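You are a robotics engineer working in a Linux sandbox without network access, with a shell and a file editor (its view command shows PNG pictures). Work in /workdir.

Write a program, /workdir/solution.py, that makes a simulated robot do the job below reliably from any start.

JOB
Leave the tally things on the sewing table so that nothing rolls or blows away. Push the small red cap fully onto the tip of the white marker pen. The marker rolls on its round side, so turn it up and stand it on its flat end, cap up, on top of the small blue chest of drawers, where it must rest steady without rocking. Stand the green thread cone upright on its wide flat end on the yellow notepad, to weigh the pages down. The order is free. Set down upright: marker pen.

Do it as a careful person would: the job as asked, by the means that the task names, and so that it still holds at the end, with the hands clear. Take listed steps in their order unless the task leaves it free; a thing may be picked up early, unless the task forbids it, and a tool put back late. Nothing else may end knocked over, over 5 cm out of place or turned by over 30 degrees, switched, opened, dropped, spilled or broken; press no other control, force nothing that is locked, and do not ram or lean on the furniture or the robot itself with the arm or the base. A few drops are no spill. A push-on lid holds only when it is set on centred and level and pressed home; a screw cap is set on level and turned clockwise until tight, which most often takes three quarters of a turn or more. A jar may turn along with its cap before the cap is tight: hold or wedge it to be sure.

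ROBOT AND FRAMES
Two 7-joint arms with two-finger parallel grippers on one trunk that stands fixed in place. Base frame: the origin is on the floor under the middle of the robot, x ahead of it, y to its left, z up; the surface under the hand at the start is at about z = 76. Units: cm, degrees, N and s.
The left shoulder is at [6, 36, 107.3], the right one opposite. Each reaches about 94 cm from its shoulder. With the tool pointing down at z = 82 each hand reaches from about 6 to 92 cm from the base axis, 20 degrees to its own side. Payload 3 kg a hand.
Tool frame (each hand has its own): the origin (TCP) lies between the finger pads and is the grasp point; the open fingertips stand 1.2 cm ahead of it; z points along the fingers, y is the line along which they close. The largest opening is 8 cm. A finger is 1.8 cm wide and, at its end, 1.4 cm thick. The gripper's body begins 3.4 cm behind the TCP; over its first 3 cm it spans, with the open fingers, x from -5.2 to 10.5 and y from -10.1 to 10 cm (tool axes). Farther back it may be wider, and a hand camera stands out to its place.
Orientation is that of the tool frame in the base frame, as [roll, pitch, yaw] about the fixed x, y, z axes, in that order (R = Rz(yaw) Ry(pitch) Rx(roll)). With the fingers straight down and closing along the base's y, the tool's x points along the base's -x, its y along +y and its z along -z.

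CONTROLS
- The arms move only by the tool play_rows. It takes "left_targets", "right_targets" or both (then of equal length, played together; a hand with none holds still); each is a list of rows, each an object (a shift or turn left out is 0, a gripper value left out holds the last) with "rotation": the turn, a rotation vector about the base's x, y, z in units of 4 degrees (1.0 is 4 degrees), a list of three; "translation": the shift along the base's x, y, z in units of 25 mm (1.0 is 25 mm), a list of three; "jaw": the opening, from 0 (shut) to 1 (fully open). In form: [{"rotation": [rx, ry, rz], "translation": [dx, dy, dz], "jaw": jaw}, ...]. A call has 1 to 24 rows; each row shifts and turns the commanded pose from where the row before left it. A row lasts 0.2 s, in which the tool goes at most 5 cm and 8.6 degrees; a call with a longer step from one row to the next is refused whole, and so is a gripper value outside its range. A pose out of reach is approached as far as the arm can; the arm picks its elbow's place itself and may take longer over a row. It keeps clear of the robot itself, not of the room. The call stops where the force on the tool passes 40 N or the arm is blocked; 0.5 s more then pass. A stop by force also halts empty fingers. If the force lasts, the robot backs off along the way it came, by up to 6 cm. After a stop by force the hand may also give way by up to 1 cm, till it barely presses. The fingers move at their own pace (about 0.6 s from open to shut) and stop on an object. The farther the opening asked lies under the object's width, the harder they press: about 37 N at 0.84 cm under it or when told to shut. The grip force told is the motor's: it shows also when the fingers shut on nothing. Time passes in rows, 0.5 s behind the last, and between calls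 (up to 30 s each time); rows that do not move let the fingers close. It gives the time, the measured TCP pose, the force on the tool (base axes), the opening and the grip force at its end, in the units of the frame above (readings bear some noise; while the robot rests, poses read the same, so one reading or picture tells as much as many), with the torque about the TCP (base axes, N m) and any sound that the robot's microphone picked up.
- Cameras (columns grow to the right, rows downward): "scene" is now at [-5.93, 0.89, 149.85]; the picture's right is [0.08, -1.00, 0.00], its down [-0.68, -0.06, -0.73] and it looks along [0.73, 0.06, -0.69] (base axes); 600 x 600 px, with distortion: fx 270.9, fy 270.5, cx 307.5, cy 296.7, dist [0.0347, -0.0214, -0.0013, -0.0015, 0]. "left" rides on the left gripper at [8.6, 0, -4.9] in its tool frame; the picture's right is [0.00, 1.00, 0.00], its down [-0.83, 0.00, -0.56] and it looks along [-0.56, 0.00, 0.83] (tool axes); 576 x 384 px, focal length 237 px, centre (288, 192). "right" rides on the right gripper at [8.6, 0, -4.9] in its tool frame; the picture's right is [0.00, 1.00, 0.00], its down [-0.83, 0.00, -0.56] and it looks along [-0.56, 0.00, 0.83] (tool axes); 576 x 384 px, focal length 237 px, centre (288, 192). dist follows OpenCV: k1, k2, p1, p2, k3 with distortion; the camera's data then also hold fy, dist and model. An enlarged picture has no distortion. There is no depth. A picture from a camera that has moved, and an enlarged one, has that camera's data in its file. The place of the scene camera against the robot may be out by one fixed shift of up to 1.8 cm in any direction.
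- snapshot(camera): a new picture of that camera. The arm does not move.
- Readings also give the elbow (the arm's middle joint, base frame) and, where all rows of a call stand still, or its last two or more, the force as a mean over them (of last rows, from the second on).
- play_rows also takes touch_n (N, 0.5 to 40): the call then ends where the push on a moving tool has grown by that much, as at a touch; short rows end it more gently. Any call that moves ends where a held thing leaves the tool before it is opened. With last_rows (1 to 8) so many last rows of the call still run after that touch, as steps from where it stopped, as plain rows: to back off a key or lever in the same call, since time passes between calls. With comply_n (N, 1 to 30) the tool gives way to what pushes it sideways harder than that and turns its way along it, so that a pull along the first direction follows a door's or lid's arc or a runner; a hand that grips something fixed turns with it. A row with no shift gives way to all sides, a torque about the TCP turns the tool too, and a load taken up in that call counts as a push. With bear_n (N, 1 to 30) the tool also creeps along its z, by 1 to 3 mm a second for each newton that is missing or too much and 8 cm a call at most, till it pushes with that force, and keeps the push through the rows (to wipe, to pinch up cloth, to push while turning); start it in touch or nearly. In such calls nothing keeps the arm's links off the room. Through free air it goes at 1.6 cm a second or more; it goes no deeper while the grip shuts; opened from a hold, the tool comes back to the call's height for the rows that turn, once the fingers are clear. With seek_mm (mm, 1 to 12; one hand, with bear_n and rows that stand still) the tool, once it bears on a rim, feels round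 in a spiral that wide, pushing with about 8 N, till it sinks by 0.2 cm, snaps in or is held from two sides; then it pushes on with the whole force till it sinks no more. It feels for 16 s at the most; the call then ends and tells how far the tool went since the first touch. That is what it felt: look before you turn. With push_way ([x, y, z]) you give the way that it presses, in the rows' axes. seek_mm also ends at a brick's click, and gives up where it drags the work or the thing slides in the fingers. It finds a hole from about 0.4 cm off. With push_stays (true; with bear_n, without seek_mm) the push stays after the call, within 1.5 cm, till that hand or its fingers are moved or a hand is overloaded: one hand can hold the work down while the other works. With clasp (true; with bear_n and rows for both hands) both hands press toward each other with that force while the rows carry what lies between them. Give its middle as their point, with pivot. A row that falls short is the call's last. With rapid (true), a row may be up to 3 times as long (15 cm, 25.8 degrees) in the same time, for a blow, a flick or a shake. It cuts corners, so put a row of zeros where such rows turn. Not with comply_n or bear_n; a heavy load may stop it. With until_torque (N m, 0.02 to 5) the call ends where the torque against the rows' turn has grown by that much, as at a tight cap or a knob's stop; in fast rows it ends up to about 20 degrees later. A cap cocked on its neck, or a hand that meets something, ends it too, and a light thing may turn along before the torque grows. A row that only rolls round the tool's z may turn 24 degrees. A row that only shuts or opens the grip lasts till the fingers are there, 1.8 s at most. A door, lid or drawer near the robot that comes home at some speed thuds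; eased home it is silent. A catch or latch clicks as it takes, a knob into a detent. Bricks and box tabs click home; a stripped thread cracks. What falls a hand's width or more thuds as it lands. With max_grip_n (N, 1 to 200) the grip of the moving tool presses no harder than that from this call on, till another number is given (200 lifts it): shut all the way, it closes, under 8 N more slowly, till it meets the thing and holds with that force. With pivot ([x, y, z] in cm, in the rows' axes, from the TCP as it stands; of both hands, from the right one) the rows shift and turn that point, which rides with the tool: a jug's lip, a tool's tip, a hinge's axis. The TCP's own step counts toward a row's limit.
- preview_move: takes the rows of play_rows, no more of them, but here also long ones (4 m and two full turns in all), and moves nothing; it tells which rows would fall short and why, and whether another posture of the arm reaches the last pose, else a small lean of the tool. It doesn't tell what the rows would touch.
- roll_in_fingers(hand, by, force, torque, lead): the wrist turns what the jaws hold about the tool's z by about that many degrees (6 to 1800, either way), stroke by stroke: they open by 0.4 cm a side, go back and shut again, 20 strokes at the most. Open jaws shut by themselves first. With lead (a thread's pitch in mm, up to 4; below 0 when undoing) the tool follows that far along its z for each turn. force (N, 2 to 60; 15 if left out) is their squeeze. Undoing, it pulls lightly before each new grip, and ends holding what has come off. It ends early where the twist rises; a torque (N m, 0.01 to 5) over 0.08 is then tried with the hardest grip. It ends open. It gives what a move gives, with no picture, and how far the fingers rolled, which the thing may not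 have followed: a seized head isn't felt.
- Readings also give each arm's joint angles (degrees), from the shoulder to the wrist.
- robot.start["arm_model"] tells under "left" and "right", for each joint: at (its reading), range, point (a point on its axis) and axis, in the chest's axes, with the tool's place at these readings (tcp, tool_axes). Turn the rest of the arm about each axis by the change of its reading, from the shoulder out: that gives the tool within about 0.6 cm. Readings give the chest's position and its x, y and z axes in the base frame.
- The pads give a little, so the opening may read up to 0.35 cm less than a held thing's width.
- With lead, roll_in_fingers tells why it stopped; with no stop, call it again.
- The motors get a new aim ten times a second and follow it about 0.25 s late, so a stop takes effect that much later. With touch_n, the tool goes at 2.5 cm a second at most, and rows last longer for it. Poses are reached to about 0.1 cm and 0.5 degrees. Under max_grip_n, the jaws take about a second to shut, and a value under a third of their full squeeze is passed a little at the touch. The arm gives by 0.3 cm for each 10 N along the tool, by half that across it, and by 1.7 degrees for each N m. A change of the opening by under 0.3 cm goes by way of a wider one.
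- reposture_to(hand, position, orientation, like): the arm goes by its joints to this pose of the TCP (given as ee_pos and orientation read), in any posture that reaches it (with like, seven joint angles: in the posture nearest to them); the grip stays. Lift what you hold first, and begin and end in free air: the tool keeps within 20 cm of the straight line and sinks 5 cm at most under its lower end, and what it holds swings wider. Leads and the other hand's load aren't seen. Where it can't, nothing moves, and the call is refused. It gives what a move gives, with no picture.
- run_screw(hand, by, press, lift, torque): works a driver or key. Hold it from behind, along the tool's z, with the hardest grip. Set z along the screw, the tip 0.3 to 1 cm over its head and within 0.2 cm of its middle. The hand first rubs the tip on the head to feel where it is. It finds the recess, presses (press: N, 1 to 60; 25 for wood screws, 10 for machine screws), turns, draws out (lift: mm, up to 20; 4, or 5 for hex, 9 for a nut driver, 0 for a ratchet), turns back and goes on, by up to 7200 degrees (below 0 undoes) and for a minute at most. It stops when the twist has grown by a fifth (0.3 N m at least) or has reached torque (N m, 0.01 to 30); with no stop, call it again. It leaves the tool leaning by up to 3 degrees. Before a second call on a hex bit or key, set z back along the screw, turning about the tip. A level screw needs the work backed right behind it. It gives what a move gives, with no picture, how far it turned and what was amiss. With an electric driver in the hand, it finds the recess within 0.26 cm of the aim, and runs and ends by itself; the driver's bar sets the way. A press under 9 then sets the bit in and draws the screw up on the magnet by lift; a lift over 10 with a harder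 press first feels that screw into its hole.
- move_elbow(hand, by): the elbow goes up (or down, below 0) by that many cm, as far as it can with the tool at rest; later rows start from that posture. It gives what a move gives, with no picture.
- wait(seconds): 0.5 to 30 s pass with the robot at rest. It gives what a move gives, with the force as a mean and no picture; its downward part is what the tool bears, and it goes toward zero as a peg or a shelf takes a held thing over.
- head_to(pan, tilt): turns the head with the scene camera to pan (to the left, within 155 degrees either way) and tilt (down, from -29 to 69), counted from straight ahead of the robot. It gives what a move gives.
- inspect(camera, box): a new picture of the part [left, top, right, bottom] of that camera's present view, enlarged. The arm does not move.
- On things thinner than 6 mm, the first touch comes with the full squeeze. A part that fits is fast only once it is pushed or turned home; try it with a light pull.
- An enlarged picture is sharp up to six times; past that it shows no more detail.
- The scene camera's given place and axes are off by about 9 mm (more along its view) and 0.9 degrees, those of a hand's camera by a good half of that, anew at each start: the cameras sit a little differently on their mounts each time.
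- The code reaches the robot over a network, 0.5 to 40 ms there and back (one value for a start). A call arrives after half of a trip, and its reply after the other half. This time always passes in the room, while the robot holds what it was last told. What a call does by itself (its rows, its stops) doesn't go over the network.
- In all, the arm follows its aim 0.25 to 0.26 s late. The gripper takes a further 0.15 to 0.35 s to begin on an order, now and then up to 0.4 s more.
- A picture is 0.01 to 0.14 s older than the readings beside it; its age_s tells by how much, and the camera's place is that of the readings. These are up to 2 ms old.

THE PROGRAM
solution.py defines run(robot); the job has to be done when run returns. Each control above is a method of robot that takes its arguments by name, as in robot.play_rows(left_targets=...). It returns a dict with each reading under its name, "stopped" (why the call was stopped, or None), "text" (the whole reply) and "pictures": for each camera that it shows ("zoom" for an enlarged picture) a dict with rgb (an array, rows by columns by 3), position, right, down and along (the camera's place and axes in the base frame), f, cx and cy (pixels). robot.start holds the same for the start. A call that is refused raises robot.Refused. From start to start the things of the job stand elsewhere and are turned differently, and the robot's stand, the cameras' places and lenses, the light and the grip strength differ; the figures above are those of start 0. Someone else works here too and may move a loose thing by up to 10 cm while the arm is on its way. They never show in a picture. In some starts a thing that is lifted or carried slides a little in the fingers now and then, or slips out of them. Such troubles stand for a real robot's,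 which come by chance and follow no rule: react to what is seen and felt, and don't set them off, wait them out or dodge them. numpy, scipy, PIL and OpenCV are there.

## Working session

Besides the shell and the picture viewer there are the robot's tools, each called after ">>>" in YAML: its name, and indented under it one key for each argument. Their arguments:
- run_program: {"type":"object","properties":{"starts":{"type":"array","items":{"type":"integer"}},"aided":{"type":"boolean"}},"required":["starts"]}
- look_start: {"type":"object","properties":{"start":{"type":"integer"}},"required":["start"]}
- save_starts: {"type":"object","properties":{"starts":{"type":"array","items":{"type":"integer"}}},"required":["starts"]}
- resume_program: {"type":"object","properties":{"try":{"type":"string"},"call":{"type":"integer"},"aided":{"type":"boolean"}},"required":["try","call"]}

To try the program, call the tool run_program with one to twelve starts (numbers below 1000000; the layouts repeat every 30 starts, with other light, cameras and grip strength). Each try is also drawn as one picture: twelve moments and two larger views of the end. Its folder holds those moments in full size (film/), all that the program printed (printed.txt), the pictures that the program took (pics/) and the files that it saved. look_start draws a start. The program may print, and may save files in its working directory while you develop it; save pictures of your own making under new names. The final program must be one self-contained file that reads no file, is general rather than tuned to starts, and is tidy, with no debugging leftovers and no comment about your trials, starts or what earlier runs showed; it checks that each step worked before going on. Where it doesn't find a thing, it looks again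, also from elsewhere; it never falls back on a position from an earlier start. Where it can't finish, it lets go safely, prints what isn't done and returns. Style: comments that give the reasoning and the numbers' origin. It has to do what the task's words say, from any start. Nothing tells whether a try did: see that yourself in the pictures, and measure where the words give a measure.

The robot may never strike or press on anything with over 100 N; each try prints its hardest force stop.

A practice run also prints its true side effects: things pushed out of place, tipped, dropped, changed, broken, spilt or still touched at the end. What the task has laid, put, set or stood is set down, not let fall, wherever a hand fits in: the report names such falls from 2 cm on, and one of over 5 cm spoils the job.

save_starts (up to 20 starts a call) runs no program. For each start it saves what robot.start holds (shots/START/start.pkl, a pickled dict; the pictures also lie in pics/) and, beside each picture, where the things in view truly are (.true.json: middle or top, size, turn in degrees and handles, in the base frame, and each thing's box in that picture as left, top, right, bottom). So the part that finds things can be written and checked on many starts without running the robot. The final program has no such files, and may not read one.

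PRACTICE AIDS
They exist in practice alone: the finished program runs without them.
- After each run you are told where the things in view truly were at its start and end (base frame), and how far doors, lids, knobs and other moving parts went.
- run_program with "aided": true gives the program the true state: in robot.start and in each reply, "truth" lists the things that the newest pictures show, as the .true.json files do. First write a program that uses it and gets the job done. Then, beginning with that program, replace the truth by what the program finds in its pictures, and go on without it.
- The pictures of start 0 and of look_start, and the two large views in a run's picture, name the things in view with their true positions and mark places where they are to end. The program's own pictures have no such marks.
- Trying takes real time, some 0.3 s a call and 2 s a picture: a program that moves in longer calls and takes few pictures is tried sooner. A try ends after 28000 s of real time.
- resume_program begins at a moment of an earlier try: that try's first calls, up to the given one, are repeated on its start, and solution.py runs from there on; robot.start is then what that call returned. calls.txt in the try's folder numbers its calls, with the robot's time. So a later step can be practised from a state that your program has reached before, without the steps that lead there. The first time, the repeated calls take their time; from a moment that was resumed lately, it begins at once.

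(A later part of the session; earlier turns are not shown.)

```bash
cd /workdir; cat src/c_move.py
```

```text
# ------------------------------------------------------------------------------------ moving

def tool_pose(stance):
    """At heading 0 and tilt 0 the fingers point down and the camera is on the robot's side.

    A positive tilt raises the camera. The heading is not wrapped: it follows the last joint.
    """
    return pose(stance[:3], "ZXY", stance[3], stance[4], stance[5] + 180)


def tool_turns(stances):
    angles = stances[..., 3:].reshape(-1, 3) + (0, 0, 180)
    return Rotation.from_euler("ZXY", angles, degrees=True).as_matrix().reshape(stances.shape[:-1] + (3, 3))


def stance_of(matrix, near):
    heading, roll, tilt = Rotation.from_matrix(matrix[:3, :3] * (-1, 1, -1)).as_euler("ZXY", degrees=True)
    return np.r_[matrix[:3, 3], near + wrapped(heading - near), roll, tilt]


def shifted(stances, shift):
    return stances + np.concatenate([shift, np.zeros_like(shift)], -1)


def drawn_back(stances, distance):
    return shifted(stances, -distance * tool_turns(stances)[..., 2])


def upright(hold, foot, heading):
    """The stance at which a thing, at the pose hold in the tool, stands upright on the point foot."""
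    x, y, z = hold[:3, 2] * (-1, 1, -1)
    stance = np.array([0, 0, 0, heading, np.degrees(np.arcsin(y)), np.degrees(np.arctan2(-x, z))])
    return shifted(stance, foot - moved(tool_pose(stance), hold[:3, 3]))


def subdivide(paths, cm, degrees):
    """Paths (..., waypoint, 6) in steps no longer than given, without their first points."""
    pieces = []
    for start, end in zip(np.moveaxis(paths, -2, 0)[:-1], np.moveaxis(paths, -2, 0)[1:]):
        change = end - start
        longest = max(np.linalg.norm(change[..., :3], axis=-1).max() / cm,
                      np.linalg.norm(change[..., 3:], axis=-1).max() / degrees)
        count = int(np.ceil(longest - 1e-6))
        pieces += [start + change * (i + 1) / count for i in range(count)]
    return np.stack(pieces or [paths[..., -1, :]], -2)


# Balls (x, y, z, radius) that fill out the hand in the tool frame, as the other hand's camera shows it.
HAND_BALLS = np.array(
    [(0, y, -5.9, 2.5) for y in np.linspace(-7.8, 7.8, 9)]                  # the slim, wide body
    + [(x, y, -4.7, 1.3) for x in (-0.9, 0.9) for y in (-8.9, 8.9)]
    + [(-3.7, 0, -6, 2.0), (-3.7, 0, -7.5, 2.0)]                            # a block on its back
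    + [(9.2, 0, -6, 2.0), (6.8, 0, -7.5, 1.2), (4.5, 0, -8.5, 1.2)]         # the camera on its stalk
    + [(0, y, -8.5, 3.0) for y in np.linspace(-7.4, 7.4, 6)]
    + [(0, y, -13, 3.4) for y in (-6.6, 6.6)]                               # knob and cable
    + [(0, 0, z, 5.3) for z in (-14, -18, -22, -26)])                       # the wrist
FINGER_BALLS = np.array([(0, 0.7, 0.3, 1.0), (0, 0.9, -1.2, 1.1), (0, 1.5, -2.8, 1.5)])
# Balls on the forearm: how far back from the wrist, how far toward its side plate, radius.
FOREARM_BALLS = np.array([(0, 0, 6), (0, 8, 5), (6, 8, 4.5), (12, 7.5, 4.5), (19, 4, 5.5), (26, 0, 6.3),
                          (32, 0, 6.5), (39, 0, 7.5)])


def finger_balls(opening):
    """The balls that fill out both fingers, in the tool frame."""
    return np.vstack([np.c_[points, FINGER_BALLS[:, 3]] for points in finger_points(FINGER_BALLS[:, :3], opening)])


class Chain:
    """One arm's joints, worked out for many postures at once."""

    def __init__(self, model, chest, plate_side):
        self.points, self.axes = moved(chest, model["point"]), np.array(model["axis"]) @ chest[:3, :3].T
        self.tcp, self.tool = moved(chest, model["tcp"]), chest[:3, :3] @ np.array(model["tool_axes"]).T
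        self.at, self.limits, self.plate_side = np.array(model["at"]), np.array(model["range"]), plate_side

    def forward(self, joints):
        """The tool's place and axes, and a point and the axis of each joint."""
        turn, shift, points, axes = np.eye(3)[None], np.zeros((len(joints), 3)), [], []
        for point, axis, angle in zip(self.points, self.axes, np.radians(joints - self.at).T[..., None, None]):
            cross = np.cross(np.eye(3), axis)
            points.append(turn @ point + shift)
            turn = turn @ (np.eye(3) + np.sin(angle) * cross + (1 - np.cos(angle)) * cross @ cross)
            axes.append(turn @ axis)
            shift = points[-1] - turn @ point
        return turn @ self.tcp + shift, turn @ self.tool, np.stack(points, 1), np.stack(axes, 1)

    def forearm(self, points, axes):
        back = axes[:, 4] * np.sign(((points[:, 3] - points[:, 4]) * axes[:, 4]).sum(1, keepdims=True))
        return (points[:, None, 4] + back[:, None] * FOREARM_BALLS[:, :1]
                + self.plate_side * axes[:, None, 5] * FOREARM_BALLS[:, 1:2])

    def follow(self, joints, steps):
        """Joint angles, miss in cm and forearm balls at each step of paths (path, step, 6).

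        Like the robot, this takes the least joint motion that does each step.
        """
        angles, misses, forearms = [], [], []
        for place, turn in zip(np.moveaxis(steps[..., :3], 1, 0), np.moveaxis(tool_turns(steps), 1, 0)):
            for last in (False, False, False, True):
                tcp, tool, points, axes = self.forward(joints)
                # 30 cm of shift weigh as much as a radian of turn.
                error = np.c_[(place - tcp) / 30, np.cross(tool, turn, axis=1).sum(2) / 2]
                if not last:
                    rates = np.concatenate([np.cross(axes, tcp[:, None] - points) / 30, axes], 2)
                    pull = np.linalg.solve(rates.transpose(0, 2, 1) @ rates + 1e-3 * np.eye(6), error[..., None])
                    joints = joints + np.degrees(rates @ pull)[..., 0]
            angles.append(joints)
            misses.append(30 * np.linalg.norm(error, axis=1))
            forearms.append(self.forearm(points, axes))
        return np.stack(angles, 1), np.stack(misses, 1), np.stack(forearms, 1)


class Link:
    """The robot, with its latest readings."""

    def __init__(self, robot):
        self.robot, self.readings = robot, dict(robot.start)

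    def call(self, name, **arguments):
        try:
            reply = getattr(self.robot, name)(**arguments)
        except self.robot.Refused as refusal:
            raise Trouble(f"the robot refused {name}: {refusal}") from None
        self.readings.update(reply)
        return reply


class Arm:
    """One arm with its gripper and camera."""

    LEAST_ROOM = 0.4        # cm; things are placed to about 0.3 cm
    LEAST_MARGIN = 5.0      # degrees; at a joint's limit the robot swings its elbow far out

    def __init__(self, name, link):
        self.name, self.link = name, link
        start = link.readings
        chest = np.eye(4)
        chest[:3] = np.c_[np.transpose(start["chest axes"]), start["chest position"]]
        self.chain = Chain(start["arm_model"][name], chest, -1 if name == "left" else 1)
        self.home = self.aim = stance_of(self.pose, 0)
        self.gains = white_gains(start["pictures"][name])
        self.mount = calibrate_mount(start["pictures"][name], self.opening)
        self.load = self.hold = None    # the shape that is held, and its pose in the tool frame
        self.scene = self.other = None

    def reading(self, key):
        return np.array(self.link.readings[f"{self.name}_{key}"], float)

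    @property
    def pose(self):
        return pose(self.reading("ee_pos"), "ZYX", *self.reading("orientation")[::-1])

    @property
    def stance(self):
        return stance_of(self.pose, self.aim[3])

    @property
    def opening(self):
        return float(self.reading("opening"))

    @property
    def barely_holds(self):
        """Whether the load has slid so far that only its last 1.5 cm are between the fingers."""
        return -self.hold[:3, 3] @ self.hold[:3, 2] > self.load.height - 0.3

    # Pictures

    def view_of(self, picture):
        tool = self.pose
        parts = [HAND_FRONT] + [finger for part in FINGER_PARTS for finger in finger_points(part, self.opening)]
        return View(picture, tool @ self.mount, self.gains, [moved(tool, part) for part in parts],
                    self.load and {self.load: tool @ self.hold})

    def snapshot(self):
        return self.link.call("snapshot", camera=self.name)["pictures"][self.name]

    def close_up(self, points):
        """An enlarged picture that takes in these points."""
        lens = self.link.robot.start["pictures"][self.name]
        size = np.array(lens["rgb"].shape[1::-1])
        seen = local(self.pose @ self.mount, points)
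        pixels = np.clip(seen[:, :2] / np.maximum(seen[:, 2:], 1) * lens["f"] + (lens["cx"], lens["cy"]), 0, size)
        # A box of the picture's own proportions; past six times an enlargement shows no more.
        box = np.floor(size * np.clip((np.ptp(pixels, axis=0) / size).max(), 1 / 6, 1))
        corner = np.clip(np.round((pixels.min(0) + pixels.max(0) - box) / 2), 0, size - box)
        reply = self.link.call("inspect", camera=self.name, box=[int(edge) for edge in (*corner, *(corner + box))])
        return reply["pictures"]["zoom"]

    # Planning

    def balls(self):
        """Middles and radii of the balls that fill out this arm as it stands."""
        _, _, points, axes = self.chain.forward(self.reading("joint angles")[None])
        return (np.vstack([moved(self.pose, HAND_BALLS[:, :3]), self.chain.forearm(points, axes)[0]]),
                np.r_[HAND_BALLS[:, 3], FOREARM_BALLS[:, 2]])

    def room(self, centres, radii, obstacles, floor):
        """The least gap between balls (..., ball, 3) and the obstacles, the floor and the other arm."""
        gaps = centres[..., 2] - floor
        for matrix, prisms in obstacles:
            inside = local(matrix, centres)
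            for prism in prisms:
                gaps = np.minimum(gaps, prism.distance(inside))
        # The robot keeps its arms a few cm apart, and would leave the path to do so.
        others, other_radii = self.other.balls()
        apart = cdist(centres.reshape(-1, 3), others) - other_radii - 4
        return (np.minimum(gaps, apart.min(1).reshape(gaps.shape)) - radii).min(-1)

    def cost(self, paths, joints, opening, obstacles, load=None, floor=None, ends_only=False):
        """What speaks against each path (path, waypoint, 6), and the joint angles at its end.

        The cost is infinite where a path is out of reach or blocked. load is a held (shape, hold).
        With a floor given the hand is at work there, and only the fingers may come down to it.
        ends_only is for looking ahead, where the way between two stances is chosen later.
        """
        steps = subdivide(paths, *((8, 18) if ends_only else (2, 8)))
        checked = slice(-1, None) if ends_only else slice(None)
        tips = finger_balls(opening)
        if load:
            shape, hold = load
            radius = shape.prisms[0].radius
            axis = np.outer(np.linspace(radius, shape.height - radius, 7), UP)
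            tips = np.vstack([tips, np.c_[moved(hold, axis), np.full(7, radius)]])
        turns, places = np.swapaxes(tool_turns(steps[:, checked]), -1, -2), steps[:, checked, None, :3]
        room = np.minimum(self.room(HAND_BALLS[:, :3] @ turns + places, HAND_BALLS[:, 3], obstacles, floor or TABLE_Z),
                          self.room(tips[:, :3] @ turns + places, tips[:, 3], obstacles, 0 if floor else TABLE_Z))
        costs, joints = np.full(len(paths), np.inf), np.broadcast_to(joints, (len(paths), 7)).copy()
        free = np.flatnonzero(room.min(1) > self.LEAST_ROOM)
        if len(free):
            angles, misses, forearms = self.chain.follow(joints[free], steps[free])
            room = np.minimum(room[free], self.room(forearms[:, checked], FOREARM_BALLS[:, 2], obstacles, TABLE_Z))
            margin = np.minimum(angles - self.chain.limits[:, 0], self.chain.limits[:, 1] - angles).min(2)
            # The arm loses a way to move when it is stretched (elbow under 27 degrees) or the wrist is straight.
            margin = np.minimum(margin, angles[..., 3] - 27)
            straight = np.exp(-(angles[..., 5] / 10) ** 2)
            crowding = 30 * np.exp(-np.abs(room) / 1.2) + (30 * np.exp(-np.abs(margin) / 8) + 6 * straight)[:, checked]
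            swing = np.abs(np.diff(angles, axis=1, prepend=joints[free, None])).max(2).sum(1)
            allowed = (room.min(1) > self.LEAST_ROOM) & (margin.min(1) > self.LEAST_MARGIN) & (misses.max(1) < 0.5)
            costs[free] = np.where(allowed, crowding.max(1) + crowding.mean(1) + swing / 40, np.inf)
            joints[free] = angles[:, -1]
        return costs, joints

    def route(self, goal, opening):
        """The best way to a stance: straight, or up, across (perhaps nearer the robot) and down."""
        start, (inward, leftward) = self.aim, self.scene.table[:3, :2].T
        paths = [np.linspace(start, goal, 5)]
        for rise in (0, 4, 9, 15, 23):
            up, down = start.copy(), goal.copy()
            up[2] = down[2] = max(start[2], goal[2]) + rise
            for nearer, turned in product((0, 12, 24), (0.5, 0, 1)):
                between = shifted((up + down) / 2, -nearer * inward)
                between[3:] = up[3:] + turned * (down - up)[3:]
                paths.append([start, up, between, down, goal])
        if self.load and goal[2] > start[2] + 6:    # a load may also stay low until it is well over the table
            for share, x, y in product((0.3, 0.6), (0, 4, 8), (0, -4, 4)):
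                low = shifted(start + share * (goal - start), x * inward + y * leftward)
                high = low.copy()
                low[2], high[2] = start[2], goal[2]
                paths.append([start, low, high, (high + goal) / 2, goal])
        paths, load = np.array(paths), self.load and (self.load, self.hold)
        legs = np.linalg.norm(np.diff(paths[..., :3], axis=1), axis=2)
        costs = legs.sum(1) / 12
        if load:    # a thing that slips out bounces about a third as far as it fell, and should stay on the table
            points = np.linspace(paths[:, :-1, :3], paths[:, 1:, :3], 7)
            scatter = np.maximum(points[..., 2] - TABLE_Z, 1) / 3
            risk = np.exp(-np.maximum(self.scene.from_edge(points), 0) / scatter) + scatter / 30
            costs += 2 * (risk.mean(0) * legs).sum(1)
        # The short ways are tried first, as one of them mostly does.
        for batch in np.array_split(np.argsort(costs), [4, 16]):
            against = self.cost(paths[batch], self.reading("joint angles"), opening, self.scene.obstacles(), load)[0]
            if np.isfinite(against).any():
                return paths[batch[np.argmin(against + costs[batch])]][1:]
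        return None

    # Moving

    def play(self, stances, opening=None, cm=3.0, degrees=7.0, give=0.15, **options):
        """Go through stances on straight lines; returns why the robot stopped early, or None.

        A load counts as having slid when the opening changes by more than give.
        """
        steps = subdivide(np.vstack([self.aim, stances]), cm, degrees)
        turns = Rotation.from_matrix(tool_turns(np.vstack([self.aim, steps])))
        # Rows count shifts in 2.5 cm and turns in 4 degrees, and the jaw in its full 8 cm.
        rows = [{"translation": (shift / 2.5).tolist(), "rotation": (turn / 4).tolist()} for shift, turn in
                zip(np.diff(steps[:, :3], axis=0, prepend=self.aim[None, :3]),
                    (turns[1:] * turns[:-1].inv()).as_rotvec(degrees=True))]
        if opening is not None:
            rows[0]["jaw"] = opening / 8
        # A load that slides down drags over the table, so it is felt for after every 4.5 cm.
        # The cone would be caught by its top and pulled over on so long a way.
        count = int(np.clip((1.5 if self.load is CONE else 4.5) / cm, 1, 24)) if self.load else 24
        for first in range(0, len(rows), count):
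            before = self.opening
            reply = self.link.call("play_rows", **{self.name + "_targets": rows[first:first + count]}, **options)
            self.aim = steps[:first + count][-1]
            off = self.stance - self.aim
            # The robot counts on from its aim, but from where it is after a stop or a miss.
            if reply["stopped"] or np.linalg.norm(off[:3]) > 0.3 or np.linalg.norm(off[3:]) > 1.2:
                self.aim = self.stance
            if self.load and (abs(self.opening - before) > give or self.reading("grip_force") < 5):
                raise Slid(f"the {self.load.name} slid in the fingers")
            if reply["stopped"]:
                return reply["stopped"]
            if np.linalg.norm(off[:3]) > 1.5 or np.linalg.norm(off[3:]) > 5:
                raise Trouble(f"the {self.name} hand fell short by {np.linalg.norm(off[:3]):.1f} cm")
        return None

    def go(self, stances, opening=None, **options):
        """Like play, for a move on which nothing should be met."""
        stopped = self.play(stances, opening, **options)
        if stopped:
            raise Trouble(f"the {self.name} hand was stopped: {stopped}")

    def travel(self, goals, opening=None, **options):
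        """Go to the first of the goals to which there is a free way, and return its index."""
        for rise in (0, 4, 4):      # a hand that is hemmed in may get free by going straight up
            if rise:
                self.go([shifted(self.aim, UP * rise)], cm=0.5)
            for index, goal in enumerate(goals):
                path = self.route(goal, max(self.opening, opening or 0))
                if path is not None:
                    self.go(path, opening, cm=1.5 if self.load else 3.0, **options)
                    return index
        raise Blocked(f"there is no free way for the {self.name} hand")

    def grip(self, opening, **options):
        """Open or shut the fingers; the further rows give them time to get there."""
        self.link.call("play_rows", **{self.name + "_targets": [{"jaw": opening / 8}, {}, {}]}, **options)
```

```bash
cd /workdir; sed -n 1,380p src/d_job.py
```

```text
# ----------------------------------------------------------------------------------- the job

GOOD_FIT = 0.33             # misfit; a right match leaves under 0.2, a wrong one mostly over 0.5
HOVER = 7.0                 # this far back from a grip the thing is in the middle of the picture
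CLEAR_Z = 91.0              # with the TCP this high the fingers pass over cone, chest and standing pen
HEADINGS = np.arange(-240, 241, 15)
TILTS = (-45, -35, -25, -12, 0, 15, 30, 45, 60, 75)
LYING_TILTS = {-35: 8, -25: 0, -18: 0, -12: 0, -5: 0, 5: 8, 15: 12}     # with what speaks against each
HOOK_LEAN = 22.0            # leaning so, the cap's low rim passes the neck's top before its high rim lands


@dataclass(frozen=True)
class Grip:
    """How a kind of thing is taken."""
    standing: dict          # heights on its axis to choose from when it stands, each with what speaks against it
    lying: dict             # the same when it lies
    width: float
    opening: float          # with which the fingers come to it
    askew: int              # the most by which this opening lets them come askew to it when it lies
    lift: float = 2.5       # how high over a surface it is carried

    def fits(self, opening):
        return 0.7 < opening / self.width < 1.4


# Standing things are taken high, so that their tops stay off the gripper's body. A lying one is
# taken near its middle, yet far enough from its foot for the hand to clear the table once it is level.
# The cone can slide 3.2 cm and still be held; it should then not yet catch on the pad.
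GRIPS = {CONE: Grip({9.2: 0}, {7.0: 0, 8.5: 5}, 5.2, 8.0, 12, 4.2),
         PEN: Grip({7.0: 0}, {5.8: 0, 4.6: 2, 7.0: 12, 8.0: 20}, 1.7, 4.5, 36),
         CAP: Grip({2.5: 0, 3.3: 5}, {2.5: 0, 3.2: 3}, 1.8, 4.5, 36),
         CAPPED: Grip({11.25: 0}, {6.5: 0, 5.0: 3, 8.0: 3, 11.25: 10}, 1.7, 4.5, 36)}


def settled(hold):
    """The pose of a thing in the tool once the flat pads have pushed it straight and to their middle."""
    axis = hold[:3, 2]
    on_axis = moved(hold, UP * (-hold[:3, 3] @ axis))
    turn = np.eye(4)
    turn[:3, :3] = Rotation.align_vectors([axis * (1, 0, 1)], [axis])[0].as_matrix()
    return pose(on_axis * (1, 0, 1)) @ turn @ pose(-on_axis) @ hold


def framing(shape, matrix, margin):
    """Points that a picture of a thing's coloured parts has to take in."""
    return surroundings(np.vstack(shape.coloured), matrix, margin)


class Job:
    def __init__(self, robot):
        self.link = Link(robot)
        self.arms = [Arm(name, self.link) for name in HANDS]
        self.scene = None
        self.loose = [CHEST, CONE, PAD, CAP, PEN]       # large things first: they hide the small ones
        self.tried = []                                 # the stances of all grips so far

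    # Finding things

    def scene_view(self, picture=None):
        picture = picture or self.link.call("snapshot", camera="scene")["pictures"]["scene"]
        camera = np.eye(4)
        camera[:3] = np.c_[picture["right"], picture["down"], picture["along"], picture["position"]]
        return View(picture, camera, white_gains(picture))

    def survey(self):
        pictures = self.link.robot.start["pictures"]
        hand_views = [arm.view_of(pictures[arm.name]) for arm in self.arms]
        views = hand_views + [self.scene_view(pictures["scene"])]
        table = find_table(views)
        for pan in (0, 45, -45, 90, -90):
            if table is None:
                self.link.call("head_to", pan=pan, tilt=45)
                views.append(self.scene_view())
                table = find_table(views)
        if table is None:
            raise Trouble("the table was not found")
        self.scene = Scene(table)
        for arm, other in zip(self.arms, self.arms[::-1]):
            arm.scene, arm.other = self.scene, other
        for arm, view in zip(self.arms, hand_views):
            self.look(arm, view)

    def look(self, arm, view=None):
        """Bring what is known of the loose things up to date with what a hand's camera shows."""
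        scene, things = self.scene, self.scene.things
        view = view or arm.view_of(arm.snapshot())
        close_ups = {}

        def explains(shape, point):
            gap = view.project(moved(things[shape], shape.middle)) - view.project(point)
            return np.linalg.norm(gap) * view.depth(point) / view.f < 1.5

        def close_up(point):
            pixel = tuple(view.project(point).round())
            if pixel not in close_ups:
                close_ups[pixel] = arm.view_of(arm.close_up(point + block(*[(-2.8, 2.8)] * 3)))
            return close_ups[pixel]

        for shape in self.loose:
            if shape is arm.load:
                continue
            known, lacking = scene.agreement(view, shape)
            unseen = shape in things and known == np.inf
            patches = scene.patches(view, shape)
            if shape.colour != "red":
                results = [scene.match(view, shape, *patch) for patch in patches]
            elif unseen or lacking < 0.5 or shape in things and any(explains(shape, point) for point, _ in patches):
                continue
            else:   # a few pixels wide in the whole picture, so each patch that may be it is enlarged
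                results = [scene.match(close_up(point), shape, point, floor) for point, floor in patches
                           if not any(other.colour == "red" and explains(other, point) for other in things)]
            error, matrix = best(results)
            # What is known gives way only to a clearly better match.
            if error < (0.08 if unseen else min(0.6 * known, GOOD_FIT)):
                things[shape] = matrix
            elif 0.55 < lacking < np.inf and view.depth(things[shape][:3, 3]) < 40:
                scene.forget(shape)     # it is gone; farther off, a pole could have hidden it

    def focus(self, arm, shape, picture=None):
        """Measure a thing from close by, where it is thought to be; forget it if it is not there."""
        matrix = self.scene.things.get(shape)
        if matrix is None:
            return False
        view = arm.view_of(picture or arm.close_up(framing(shape, matrix, 1.0)))
        point = moved(matrix, shape.middle)
        error, matrix = self.scene.match(view, shape, point, self.scene.floor(point))
        # The glossy table mirrors things and widens their outlines, so a match in the expected place may be poorer.
        if error < GOOD_FIT or error < 1.7 * GOOD_FIT and np.linalg.norm(moved(matrix, shape.middle) - point) < 0.4:
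            self.scene.things[shape] = matrix
            return True
        self.scene.forget(shape)
        return False

    def nearest_arms(self, point):
        return sorted(self.arms, key=lambda arm: np.linalg.norm(arm.chain.points[0] - point))

    def peer(self, point, side=0):
        """Look at a point from above, from a height at which the hand clears all loose things."""
        facing = heading_of(self.scene.table[:3, 0]) + side
        stances = np.array([(0, 0, 0, facing + turn, 0, tilt)
                            for tilt in (15, 0, 30, -15) for turn in (0, -25, 25, -50, 50)], float)
        for stance in stances:
            camera = tool_pose(stance) @ CAMERA_MOUNT
            sight = camera[:3, :3] @ (0, -0.1, 1)       # a little above the picture's middle, off the fingers
            stance[:3] = point + sight * (TABLE_Z + 27 + camera[2, 3] - point[2]) / sight[2] - camera[:3, 3]
        for arm in self.nearest_arms(point):
            costs = arm.cost(np.stack([np.tile(arm.aim, (len(stances), 1)), stances], 1), arm.reading("joint angles"),
                             8, self.scene.obstacles(), ends_only=True)[0] + np.arange(len(stances)) / 5
            if np.isfinite(costs).any():
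                arm.travel(stances[np.argsort(costs)[:min(np.isfinite(costs).sum(), 4)]], 8.0)
                self.look(arm)
                return

    def likely_points(self, shape):
        """Where to look for a thing: where it last was, where the head sees its colour, then all over."""
        if shape in self.scene.last_seen:
            yield self.scene.last_seen[shape][:3, 3], 0
        for point, _ in self.scene.patches(self.scene_view(), shape):
            yield point, 0
        for side in (0, -70, 70):
            for x, y in ((14, 22), (14, -24), (32, 22), (34, -24), (14, 4), (48, -20)):
                yield moved(self.scene.table, (x, y, 0)), side

    def need(self, shape):
        """The pose of a thing, after a search if it is not known."""
        if shape not in self.scene.things and any(arm.load for arm in self.arms):
            raise Trouble(f"the {shape.name} is out of sight, and a search needs empty hands")
        for point, side in self.likely_points(shape) if shape not in self.scene.things else ():
            try:
                self.peer(point, side)
            except Trouble as trouble:
                print(f"While looking for the {shape.name}: {trouble}.")
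            if shape in self.scene.things:
                break
        if shape not in self.scene.things:
            raise Missing(f"the {shape.name} is nowhere to be seen on the table")
        return self.scene.things[shape]

    def check_hold(self, arm, picture=None):
        """Make sure that the load is still held, and measure how it now sits in the fingers."""
        shape = arm.load
        if not GRIPS[shape].fits(arm.opening):
            raise Trouble(f"the {shape.name} is no longer in the fingers")
        for margin in (1.2, 5.0):
            view = arm.view_of(picture or arm.close_up(framing(shape, arm.pose @ arm.hold, margin)))
            error, hold = self.scene.match_held(view, shape, arm.pose, arm.hold)
            if error < GOOD_FIT:
                arm.hold = hold
                return
            picture = None
        raise Trouble(f"the {shape.name} does not show in the fingers as it should")

    # Choosing grips and places

    def sidestep(self, shape, matrix, stances):
        """Shift grips of the wide open fingers off a lying thing's middle, where that gives the hand room.

        So it is got out of a corner: as the fingers shut, they sweep in what lies between them.
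        """
        offsets = block((0, -0.6, 0.6, -1.2, 1.2), (0, -1.3, 1.3, -2.6, 2.6), (0,))
        level = np.swapaxes(tool_turns(stances * (1, 1, 1, 1, 0, 0)), 1, 2)
        options = shifted(stances[:, None], offsets @ level)
        places, turns = options[..., None, :3], tool_turns(stances)[:, None]
        balls = np.vstack([HAND_BALLS, finger_balls(8.0)])
        room = self.scene.room(balls[:, :3] @ np.swapaxes(turns, 2, 3) + places,
                               skip=(shape, *self.scene.bases(matrix[:3, 3]))) - balls[:, 3]
        costs = 30 * np.exp(-room.min(2) / 1.2) + 4 * np.linalg.norm(offsets, axis=1)
        # Its axis has to cross the pads, which are 1.8 cm wide, and the fingers have to come down beside it.
        axis = moved(matrix, np.outer(np.linspace(0.6, shape.height - 0.6, 25), UP))
        ahead, aside, _ = np.moveaxis(np.abs((axis - places) @ turns), -1, 0)
        radius = shape.prisms[0].radius
        caught = (ahead < 0.7).any(2) & ((aside < 3.8 - radius) | (ahead > 1.2 + radius)).all(2)
        costs[~caught & offsets.any(1)] = np.inf
        return options[np.arange(len(options)), costs.argmin(1)]

    def grips(self, shape, matrix, to_stand):
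        """Stances from which a thing can be gripped, what speaks against each, and where on it they grip."""
        grip = GRIPS[shape]
        facing = heading_of(matrix[:3, 2])
        if stands(matrix):
            choices = [(along, heading, tilt, cost) for along, cost in grip.standing.items()
                       for heading in HEADINGS for tilt in TILTS]
        elif to_stand:
            # The camera is on the side of its top, so that it still shows when the thing is turned up.
            # Where room is short the pads may close askew: they then turn the thing into line.
            choices = [(along, facing + turn + askew, tilt, cost + abs(askew) / 2 + tilt_cost)
                       for along, cost in grip.lying.items() for tilt, tilt_cost in LYING_TILTS.items()
                       for turn in (-180, 180) for askew in range(-grip.askew, grip.askew + 1, 12)]
        else:
            # Only to move it, any grip of the wide open fingers will do; the cap even fits in lengthwise.
            most = {CONE: 15, CAP: 90}.get(shape, 60)
            askews = {heading: abs(wrapped(heading - facing, 180)) for heading in facing % 15 + HEADINGS}
            choices = [(along, heading, tilt, cost + (askew / 12) ** 2 + abs(tilt) / 8)
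                       for at, cost in grip.lying.items() for along in (at, shape.height - at)
                       for tilt in TILTS for heading, askew in askews.items() if askew < most + 1]
        alongs, headings, tilts, costs = np.array(choices, float).T
        points = moved(matrix, np.outer(alongs, UP))
        if shape is CONE and not stands(matrix):    # taken at its axis, it would reach up to the gripper's body
            points[:, 2] += 0.6
        # The corners of the fingertips, 1.2 cm ahead and 0.9 cm aside, stay 0.2 cm off the surface.
        lowest = 1.2 * np.cos(np.radians(tilts)) + 0.9 * np.abs(np.sin(np.radians(tilts)))
        points[:, 2] = np.maximum(points[:, 2], self.scene.floor(points[0]) + lowest + 0.2)
        stances = np.c_[points, headings, 0 * tilts, tilts]
        if not to_stand and not stands(matrix):
            stances = self.sidestep(shape, matrix, stances)
            costs += 4 * np.linalg.norm(stances[:, :3] - points, axis=1)
        points, turns = stances[:, :3], tool_turns(stances)
        balls = local(matrix, HAND_BALLS[:, :3] @ np.swapaxes(turns, 1, 2) + points[:, None])
        gaps = np.min([prism.distance(balls) - HAND_BALLS[:, 3] for prism in shape.prisms], (0, 2))
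        costs[gaps < 0.5] = np.inf
        for earlier in self.tried:      # if the thing is still there, a grip like that one did not lead on
            costs += 20 * ((np.linalg.norm(points - earlier[:3], axis=1) < 2)
                           & (np.abs(wrapped(headings - earlier[3])) < 10))
        if not stands(matrix):      # as it is turned into line, its ends should not push anything aside
            lines = np.cross(turns[..., 1], UP)
            lines *= np.sign(lines @ matrix[:3, 2:3])
            ends = points + lines * np.stack([-alongs, shape.height - alongs])[..., None]
            costs += 20 * np.maximum(RADIUS - self.scene.room(ends, skip=(shape,)).min(0), 0)
        elif shape in (CAP, CAPPED):
            # The clip meets a pad when it points some 35 degrees off the way along them, and its
            # direction is seen to about 15 degrees.
            across = np.abs(turns[..., 1] @ matrix[:3, 0])
            costs += 3 * across + 25 * np.clip((across - 0.35) / 0.27, 0, 1) ** 2
        return stances, costs, alongs

    def reach(self, arm, origins, joints, stances, shape, opening, floor, hook=False):
        """The cost of working at each of some stances, coming from origins, and the joints there."""
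        under = [base for base in (CHEST, PAD) if abs(TABLE_Z + base.height - floor) < 0.3]
        obstacles = self.scene.obstacles(skip=[shape, *under, *[PEN] * hook])
        away = drawn_back(stances, 1 if hook else HOVER)
        costs, joints = arm.cost(np.stack([np.broadcast_to(origins, away.shape), away], 1), joints,
                                 opening, obstacles, floor=floor, ends_only=True)
        free = np.isfinite(costs)
        if free.any():
            more, joints[free] = arm.cost(np.stack([away, stances], 1)[free], joints[free], opening, obstacles,
                                          floor=floor)
            costs[free] += more
        return costs, joints

    def places(self, arm, origin, joints, shape, hold, spots):
        """Stances that stand a held thing on one of spots [(foot, cost)], best first, with cost and joints."""
        stances = np.array([upright(hold, np.zeros(3), heading) for heading in HEADINGS])
        stances = np.vstack([shifted(stances, np.tile(foot, (len(stances), 1))) for foot, _ in spots])
        foot = spots[0][0]
        hook = shape is CAP and PEN in self.scene.things and bool(np.linalg.norm(foot - self.neck_top()) < 3)
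        floor = TABLE_Z if hook else foot[2]
        costs, joints = self.reach(arm, origin, joints, stances, shape, GRIPS[shape].opening, floor, hook)
        costs += np.repeat([cost for _, cost in spots], len(HEADINGS))
        order = np.argsort(costs)[:np.isfinite(costs).sum()]
        return stances[order], costs[order], joints[order]

    def plan(self, arm, shape, opening, stages):
        """Grips, best first, with which a thing can be stood at a spot of each stage in turn, and their costs.

        A stage is (spots, height of the thing's origin over the spot).
        """
        matrix = self.scene.things[shape]
        stances, costs, alongs = self.grips(shape, matrix, to_stand=bool(stages))
        floor = self.scene.floor(moved(matrix, shape.middle))
        more, joints = self.reach(arm, arm.aim, arm.reading("joint angles"), stances, shape, opening, floor)
        costs += more
        totals, good = np.full(len(stances), np.inf), 0
        # Where a thing can be put depends on where and at what tilt it is gripped, not on the heading.
        while good < 10 and np.isfinite(costs).any():
            first = np.argmin(costs)
            origin, posture, onward = stances[first], joints[first], 0
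            hold = settled(np.linalg.inv(tool_pose(origin)) @ matrix)
            for index, (spots, rise) in enumerate(stages):
                ends, end_costs, end_joints = self.places(arm, origin, posture, shape, hold @ pose(-UP * rise), spots)
                if not len(ends):
                    onward += 100 if index else np.inf      # after a first stage it can be taken anew
                    break
                origin, posture, onward = ends[0], end_joints[0], onward + end_costs[0]
            alike = (alongs == alongs[first]) & (stances[:, 5] == stances[first, 5])
            totals[alike], costs[alike] = costs[alike] + onward, np.inf
            good += onward < 100
        order = np.argsort(totals)[:min(np.isfinite(totals).sum(), 6)]
        return stances[order], totals[order]

    def spots_on(self, base):
        """The middle of the chest or pad, and places round it that are still well in from the edges."""
        matrix, (half_x, half_y, _) = self.need(base), base.prisms[0].half
        offsets = [(x * (half_x - 6), y * (half_y - 6)) for x in (0, -1, 1) for y in (0, -1, 1)]
        return [(moved(matrix, (x, y, base.height)), 2.5 * np.hypot(x, y)) for x, y in offsets]

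    def free_spots(self, shape, near, at_least=0.0):
        """Places on the table where a thing can stand with room round it: near a point, but that far from it."""
        grid = np.array([(x, y, 0) for x in range(5, 35, 2) for y in range(-35, 36, 2)], float)
        feet = moved(self.scene.table, grid)
        room = self.scene.room(feet + 5 * UP, skip=(shape, PAD))
        costs = 50 * np.exp(-room / 3) + 70 * np.exp(-self.scene.from_edge(feet) / 4)
        # The level hand needs room behind it, which the front of the table has; and a short way is a safe one.
        way = np.linalg.norm((feet - near)[:, :2], axis=1)
        costs += grid[:, 0] / 3 + way / 6 + (way / 8) ** 2
        for other in {CAP, PEN} & set(self.scene.things) - {shape}:     # the hand that takes either is 20 cm wide
            apart = np.linalg.norm((feet - moved(self.scene.things[other], other.middle))[:, :2], axis=1)
            costs += 10 * np.exp((12 - apart) / 2)
        free, spots = (room > shape.prisms[0].radius + 2) & (way >= at_least), []
        for index in np.argsort(costs):
            foot = feet[index]
            distinct = all(np.linalg.norm(foot - other) > 4.5 for other, _ in spots)
            if free[index] and distinct and len(spots) < 10 and not self.scene.over(PAD, foot, -7):
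                spots.append((foot, costs[index]))
        return spots

    def neck_top(self):
        return moved(self.need(PEN), UP * NECK_TOP)

    # Taking and setting down

    def approach(self, shape, opening, stages):
        """Bring a hand over a thing and see it from there; returns the arm and the stance of its grip."""
        watching, doubted = None, False
        for looks in range(6):
            onward = stages() if stages else []
            point = moved(self.need(shape), shape.middle)
            for arm in self.nearest_arms(point):
                grips, costs = self.plan(arm, shape, opening, onward)
                if len(grips):
                    break
            else:
                if watching or doubted:
                    raise Awkward(shape)
                self.scene.forget(shape)    # it may have been seen wrongly from afar
                doubted = True
                continue
            # The hand stays high until it has looked, for things may have been moved meanwhile.
            stations = drawn_back(grips, HOVER)
            stations[:, 2] = np.maximum(stations[:, 2], CLEAR_Z)
            off = stations - arm.aim
            near = (np.linalg.norm(off[:, :3], axis=1) < 3) & (np.abs(off[:, 3:]).max(1) < 8)
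            near &= costs <= costs[0] + 8 * looks       # at first only a grip about as good as the best will do
            if arm is watching and near.any():
                return arm, grips[near.argmax()]
            try:
                arm.travel(stations, opening)
            except Blocked:
                raise Awkward(shape) from None
            self.look(arm)
            watching = arm if self.focus(arm, shape) else None
```

```bash
cd /workdir; sed -n 381,730p src/d_job.py
```

```text
        raise Trouble(f"the {shape.name} was never where the last look had shown it")

    def confirm(self, arm, shape):
        """Measure a thing afresh; returns by how much its place had to be put right."""
        before = self.scene.things[shape]
        if self.focus(arm, shape):
            after = self.scene.things[shape]
            shift = moved(after, shape.middle) - moved(before, shape.middle)
            if np.linalg.norm(shift) < 0.8 and after[:3, 2] @ before[:3, 2] > 0.99:
                return shift
        raise Trouble(f"the {shape.name} has been moved")

    def take(self, shape, stages=None):
        """Grip a thing in a way that suits the stages that stages() names, or else in any; returns the arm."""
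        opening = GRIPS[shape].opening if stages else 8.0
        arm, grip = self.approach(shape, opening, stages)
        self.tried.append(grip)
        hover = drawn_back(grip, HOVER)
        arm.travel([hover])
        try:
            # The last look is from between the fingers, where it is the most exact; a grip that only moves
            # a thing needs none, and may have its coloured end out of sight by then. A stop takes effect
            # 0.25 s late, so the last bit, where the fingertips come near the table, is crept.
            for short, step in ((0.7, 0.5), (0, 0.1)):
                if stages or short:
                    grip = shifted(grip, self.confirm(arm, shape))
                touched = arm.play([drawn_back(grip, short)], cm=step, touch_n=4)
                if touched and np.linalg.norm((arm.aim - grip)[:3]) > 0.4:
                    raise Trouble(f"the fingers touched something on their way to the {shape.name}")
            arm.grip(0)
            if not (GRIPS[shape].fits(arm.opening) if stages else arm.opening > 1):
                raise Trouble(f"the fingers shut to {arm.opening:.1f} cm, which is not the {shape.name}'s width")
        except Trouble:
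            arm.grip(opening)
            arm.play([hover], cm=1.0)
            raise
        arm.load, arm.hold = shape, settled(np.linalg.inv(arm.pose) @ self.scene.remove(shape))
        return arm

    def lift(self, arm):
        """Raise the load to the height at which it is carried, and see how it sits."""
        shape = arm.load
        for _ in range(4):
            points = np.vstack(shape.parts(arm.pose @ arm.hold))
            lack = self.scene.floor(points.mean(0)) + GRIPS[shape].lift - points[:, 2].min()
            if lack < 0.7:
                return
            if arm.barely_holds:    # it is all but down, so a fresh grip is safer than to go on
                self.give_up_load(arm)
                self.tried.clear()      # the grip itself was a good one
                raise Trouble(f"the {shape.name} slid to the fingertips")
            with suppress(Slid):
                arm.go([shifted(arm.aim, UP * lack)], cm=1.0)
            self.check_hold(arm)

    def bring(self, arm, spots, height):
        """Carry the load to that height over the best of the spots; returns the spot."""
        # The cone tapers, but all that tells of a slide along cap or barrel is a twitch of the reading.
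        give = 0.15 if arm.load is CONE else 0.025
        for _ in range(6):
            stances = self.places(arm, arm.aim, arm.reading("joint angles"), arm.load, arm.hold, spots)[0][:8]
            if not len(stances):
                break
            try:
                chosen = stances[arm.travel([shifted(stance, UP * height) for stance in stances], give=give)]
                return moved(tool_pose(chosen), arm.hold[:3, 3])
            except Slid:
                self.check_hold(arm)
                self.lift(arm)
        raise Trouble(f"the {arm.name} hand cannot bring the {arm.load.name} to its place")

    def set_down(self, arm, spots):
        """Stand the load upright on one of the spots that spots() names, let go and draw back."""
        shape = arm.load
        for _ in range(5):
            foot = self.bring(arm, spots(), GRIPS[shape].lift)
            self.check_hold(arm)
            self.look(arm)
            if min(np.linalg.norm(foot - other) for other, _ in spots()) > 1.5:     # the place has been moved
                continue
            try:
                arm.go([upright(arm.hold, foot + UP * 2.0, arm.aim[3])], cm=0.7, degrees=3)
                if not arm.play([upright(arm.hold, foot - UP * 1.2, arm.aim[3])], cm=0.15, touch_n=2):
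                    raise Trouble(f"the {shape.name} met no surface where it was to stand")
                return self.let_go(arm, foot)
            except Slid:
                self.check_hold(arm)
                self.lift(arm)
        raise Trouble(f"the {shape.name} did not come to stand on its place")

    def let_go(self, arm, foot):
        """Release a load that stands on the point foot, draw back and see that it stays standing."""
        shape = arm.load
        self.scene.things[shape] = pose(foot)
        arm.load = arm.hold = None
        # Loosened first, the fingers still hem it in while it settles on its foot.
        arm.grip(arm.opening + 0.6)
        arm.grip(GRIPS[shape].opening)
        arm.go([drawn_back(arm.aim, HOVER)], cm=1.0)
        self.look(arm)
        if not self.focus(arm, shape) or not stands(self.scene.things[shape]):
            raise Trouble(f"the {shape.name} does not stand where it was set down")

    def give_up_load(self, arm):
        """Lower whatever is between the fingers until it bears on something, let go and rise."""
        arm.grip(0)     # fingers that have just lost a thing take a moment to meet
        drop = arm.aim[2] - self.scene.floor(arm.aim[:3]) - 1.5
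        if arm.opening > 0.5 and drop > 0 and arm.reading("mean force")[2] < 0.8:      # more, and it bears already
            with suppress(Trouble):
                arm.play([shifted(arm.aim, -UP * drop)], cm=0.15, touch_n=2)
        self.scene.last_seen[arm.load] = pose((*arm.aim[:2], self.scene.floor(arm.aim[:3])))
        arm.load = arm.hold = None
        arm.grip(min(arm.opening + 2.8, 8))
        arm.go([shifted(arm.aim, UP * np.clip(CLEAR_Z - arm.aim[2], 4, 12))], cm=0.5, touch_n=4)
        self.look(arm)

    # Capping

    def line_up(self, arm):
        """Hold the cap over the pen, and measure both in one picture, so that camera errors cancel."""
        for _ in range(4):
            if not stands(self.need(PEN)):
                raise Trouble("the pen is no longer standing")
            # It comes in so high that it would pass over the nib even if it had slid unnoticed.
            top = self.bring(arm, [(self.neck_top(), 0)], 4.3)
            self.check_hold(arm)
            # A tilted hand looks down along the cap, which then hides the neck: it is held just so far
            # beyond the pen that the lines of sight past its clip clear the neck, 2.5 to 5.5 cm under it.
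            x, _, z = (tool_pose(upright(arm.hold, np.zeros(3), 0)) @ arm.mount)[:3, 3]
            hidden_from = min(x - (1.3 + x) * (z + below) / max(z - rim, 0.1)
                              for rim in (0, CAP_HEIGHT) for below in (2.5, 5.5))
            mouth = moved(pose(top, "Z", arm.aim[3]), (max(0.6 - hidden_from, 0), 0, 3.0))
            with suppress(Slid):
                arm.travel([upright(arm.hold, mouth, arm.aim[3])])
            self.look(arm)
            if PEN in self.scene.things:
                picture = arm.close_up(np.vstack([framing(PEN, self.scene.things[PEN], 0.5),
                                                  framing(CAP, arm.pose @ arm.hold, 0.5)]))
                self.check_hold(arm, picture)
                if self.focus(arm, PEN, picture) and np.linalg.norm(self.neck_top() - top) < 1.0:
                    return
        raise Trouble("the cap could not be lined up with the pen")

    def slip_on(self, arm):
        """Get the cap's mouth 1 cm down over the neck; returns whether it went.

        The bore is only some 0.3 mm wider than the neck. If a straight try lands on the neck, the
        cap is leaned, its low rim is hooked round the neck, and it is straightened as it sinks.
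        """
        top, heading = self.neck_top(), arm.aim[3]

        def at(rise, aside=0.0, lean=0.0):
            stance = upright(arm.hold, np.zeros(3), heading) + (0, 0, 0, 0, 0, lean)
            mouth = top + moved(pose((0, 0, 0), "Z", heading), (aside, 0, rise))
            return shifted(stance, mouth - moved(tool_pose(stance), arm.hold[:3, 3]))

        def feel(*stances):
            return arm.play(stances, cm=0.15, degrees=3, touch_n=3)

        def mouth_height():
            return moved(arm.pose, arm.hold[:3, 3])[2] - top[2]

        arm.go([at(3.0), at(1.6)], cm=0.7)
        if not feel(at(-1.0)):
            return True
        if mouth_height() < 0.55:    # higher up it stands on the nib, too far off for the hook
            top[2] += mouth_height()
            ways = np.array([[at(0.55), at(0.5, 0.25 * side, HOOK_LEAN * side)] for side in (1, -1)])
            costs = arm.cost(ways, arm.reading("joint angles"), arm.opening, self.scene.obstacles(skip=(PEN,)))[0]
            side = (1, -1)[np.argmin(costs)]
            lean = HOOK_LEAN * side
            arm.go([at(0.55)])
            if np.isfinite(costs.min()):
                feel(at(0.5, 0.25 * side, lean), at(0.1, 0.25 * side, lean), at(0, -0.3 * side, lean),
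                     at(-0.25, -0.3 * side), at(-1.0))
            if mouth_height() < -0.8:
                return True
        arm.go([shifted(arm.aim, UP * 0.6), at(1.6), at(3.0)], cm=0.5, degrees=4)
        return False

    def press_home(self, arm):
        """Push the cap down, with the table bearing the pen; returns whether it is heard or seen to be home."""
        for force in (22, 30):
            reply = self.link.call("play_rows", **{arm.name + "_targets": [{}] * 24}, bear_n=force, push_way=[0, 0, -1])
            arm.aim = arm.stance
            if "snap" in reply["text"]:
                return True
        self.check_hold(arm)
        if moved(arm.pose, arm.hold[:3, 3])[2] < self.scene.things[PEN][2, 3] + BARREL_TOP + 0.1:
            return True
        arm.go([shifted(arm.aim, UP * 5.5)], cm=0.5)
        return False

    def cap_pen(self):
        """Cap the standing pen and carry it by its cap on to the chest."""
        arm = self.take(CAP, lambda: [([(self.neck_top(), 0)], 0), (self.spots_on(CHEST), BARREL_TOP)])
        self.lift(arm)
        for _ in range(3):      # after that a fresh grip has the better chance
            self.line_up(arm)
            if self.slip_on(arm) and self.press_home(arm):
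                break
        else:
            raise Trouble("the cap would not go home on the pen")
        foot = self.scene.remove(PEN)[:3, 3]
        self.loose = [CHEST, CONE, PAD, CAPPED]
        arm.load, arm.hold = CAPPED, arm.hold @ pose(-UP * BARREL_TOP)
        if arm.barely_holds:    # it is then taken anew
            self.let_go(arm, foot)
        else:
            self.lift(arm)
            self.set_down(arm, lambda: self.spots_on(CHEST))

    # The two errands

    def stands_on(self, shape, base):
        matrix = self.need(shape)
        self.need(base)
        return (stands(matrix) and self.scene.over(base, matrix[:3, 3], 3.5)
                and abs(matrix[2, 3] - TABLE_Z - base.height) < 1)

    def transfer(self, shape, spots):
        arm = self.take(shape, lambda: [(spots(), 0)])
        self.lift(arm)
        self.set_down(arm, spots)

    def stand_on_table(self, shape, at_least=0.0):
        near = moved(self.need(shape), shape.middle)
        self.transfer(shape, lambda: self.free_spots(shape, near, at_least))

    def lay_anew(self, shape):
        """Take a lying thing in any grip and lay it in a free place, where it can be turned up."""
        near = moved(self.need(shape), shape.middle)
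        arm = self.take(shape)
        arm.go([shifted(arm.aim, UP * 2.5)], cm=1.0)
        goals, costs = [], []
        for (foot, cost), heading in product(self.free_spots(shape, near, at_least=8.0), HEADINGS):
            goal = np.r_[arm.aim[:3], heading, arm.aim[4:]]
            there = tool_pose(goal) @ arm.hold
            goals.append(shifted(goal, (foot - moved(there, UP * shape.height / 2)) * (1, 1, 0)))
            # Its top should point at the robot, but some 35 degrees aside, or the wrist would be straight.
            costs.append(cost + abs(abs(heading_of(-there[:3, 2] @ self.scene.table[:3, :3])) - 35) / 3)
        goals = np.reshape(goals, (-1, 6))
        costs += self.reach(arm, arm.aim, arm.reading("joint angles"), goals, shape, 8.0, TABLE_Z)[0]
        order = np.argsort(costs)[:min(np.isfinite(costs).sum(), 12)]
        for index in order:     # how well it could be turned up from each of the likeliest places
            self.scene.things[shape] = there = tool_pose(shifted(goals[index], -UP * 2.5)) @ arm.hold
            onward = [(self.free_spots(shape, moved(there, shape.middle)), 0)]
            costs[index] += self.plan(arm, shape, GRIPS[shape].opening, onward)[1].min(initial=200)
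            self.scene.remove(shape)
        arm.travel(goals[order[np.argsort(costs[order])]])
        self.give_up_load(arm)

    def make_way(self, shape):
        """What cannot go in one move may go in two or three; and cap and pen may hem each other in."""
        lies = not stands(self.need(shape))
        if lies or shape is not CAP:
            with suppress(Awkward):
                return self.stand_on_table(shape, at_least=8.0)
        if lies:
            with suppress(Awkward):
                return self.lay_anew(shape)
        if shape in (CAP, PEN):
            self.stand_on_table(PEN if shape is CAP else CAP, at_least=8.0)

    def cone_step(self):
        """Do the next thing for the cone; returns True if nothing was left to do."""
        if self.stands_on(CONE, PAD):
            return True
        self.transfer(CONE, lambda: self.spots_on(PAD))
        return False

    def marker_step(self):
        """Do the next thing for the marker; returns True if nothing was left to do."""
        if CAPPED in self.loose:
            if self.stands_on(CAPPED, CHEST):
                return True
            self.transfer(CAPPED, lambda: self.spots_on(CHEST))
        else:
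            self.need(CAP)
            self.need(CHEST)
            if stands(self.need(PEN)):
                self.cap_pen()
            else:
                self.stand_on_table(PEN)
        return False

    def recover(self):
        """After trouble: stand what is still held on the table, or else let it go gently."""
        for arm in self.arms:
            shape = arm.load
            if shape:
                with suppress(Trouble):
                    self.check_hold(arm)
                    self.set_down(arm, lambda: self.free_spots(shape, arm.aim[:3]))
            if arm.load:
                with suppress(Trouble):
                    self.give_up_load(arm)

    def park(self, arm):
        """Take a hand back to a little over where it began, if there is a free way."""
        if np.linalg.norm((arm.aim - arm.home)[:2]) > 1:
            with suppress(Trouble):
                arm.travel([shifted(arm.home, UP * rise) for rise in (3, 8, 14)], 8.0)
                self.look(arm)

    def attempt(self, step):
        """Repeat an errand's step until nothing is left to do; returns whether that was reached."""
        setbacks, awkward = Counter(), None
        for _ in range(16):
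            try:
                if awkward:
                    self.make_way(awkward)
                elif step():
                    return True
                awkward = None
            except Trouble as trouble:
                print(f"Setback: {trouble}.")
                self.recover()
                setbacks[str(trouble)] += 1
                if isinstance(trouble, Missing) or setbacks[str(trouble)] > 3:
                    break
                awkward = trouble.shape if isinstance(trouble, Awkward) and not awkward else None
        return False

    def run(self):
        """Do the job; returns what is not done."""
        self.survey()
        errands = [(self.cone_step, "the cone does not stand on the notepad"),
                   (self.marker_step, "the marker does not stand capped on the chest")]
        # The standing marker is easily upset, so it comes last. But where the cone is far from both
        # hands, one arm must reach round the thread stand for it, and is badly posed for fine work after.
        with suppress(Missing):
            if all(np.linalg.norm((self.need(CONE)[:3, 3] - arm.home[:3])[:2]) > 40 for arm in self.arms):
                errands.reverse()
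        for _ in range(2):      # the second round sees to what was undone in the meantime
            undone = []
            for step, text in errands:
                if not self.attempt(step):
                    undone.append(text)
                for arm in self.arms:
                    self.park(arm)
        return undone


def run(robot):
    try:
        undone = Job(robot).run()
    except Trouble as trouble:
        undone = [str(trouble), "neither the cone nor the marker has been put away"]
    print("Not done: " + "; ".join(undone) + "." if undone else "Done.")
```

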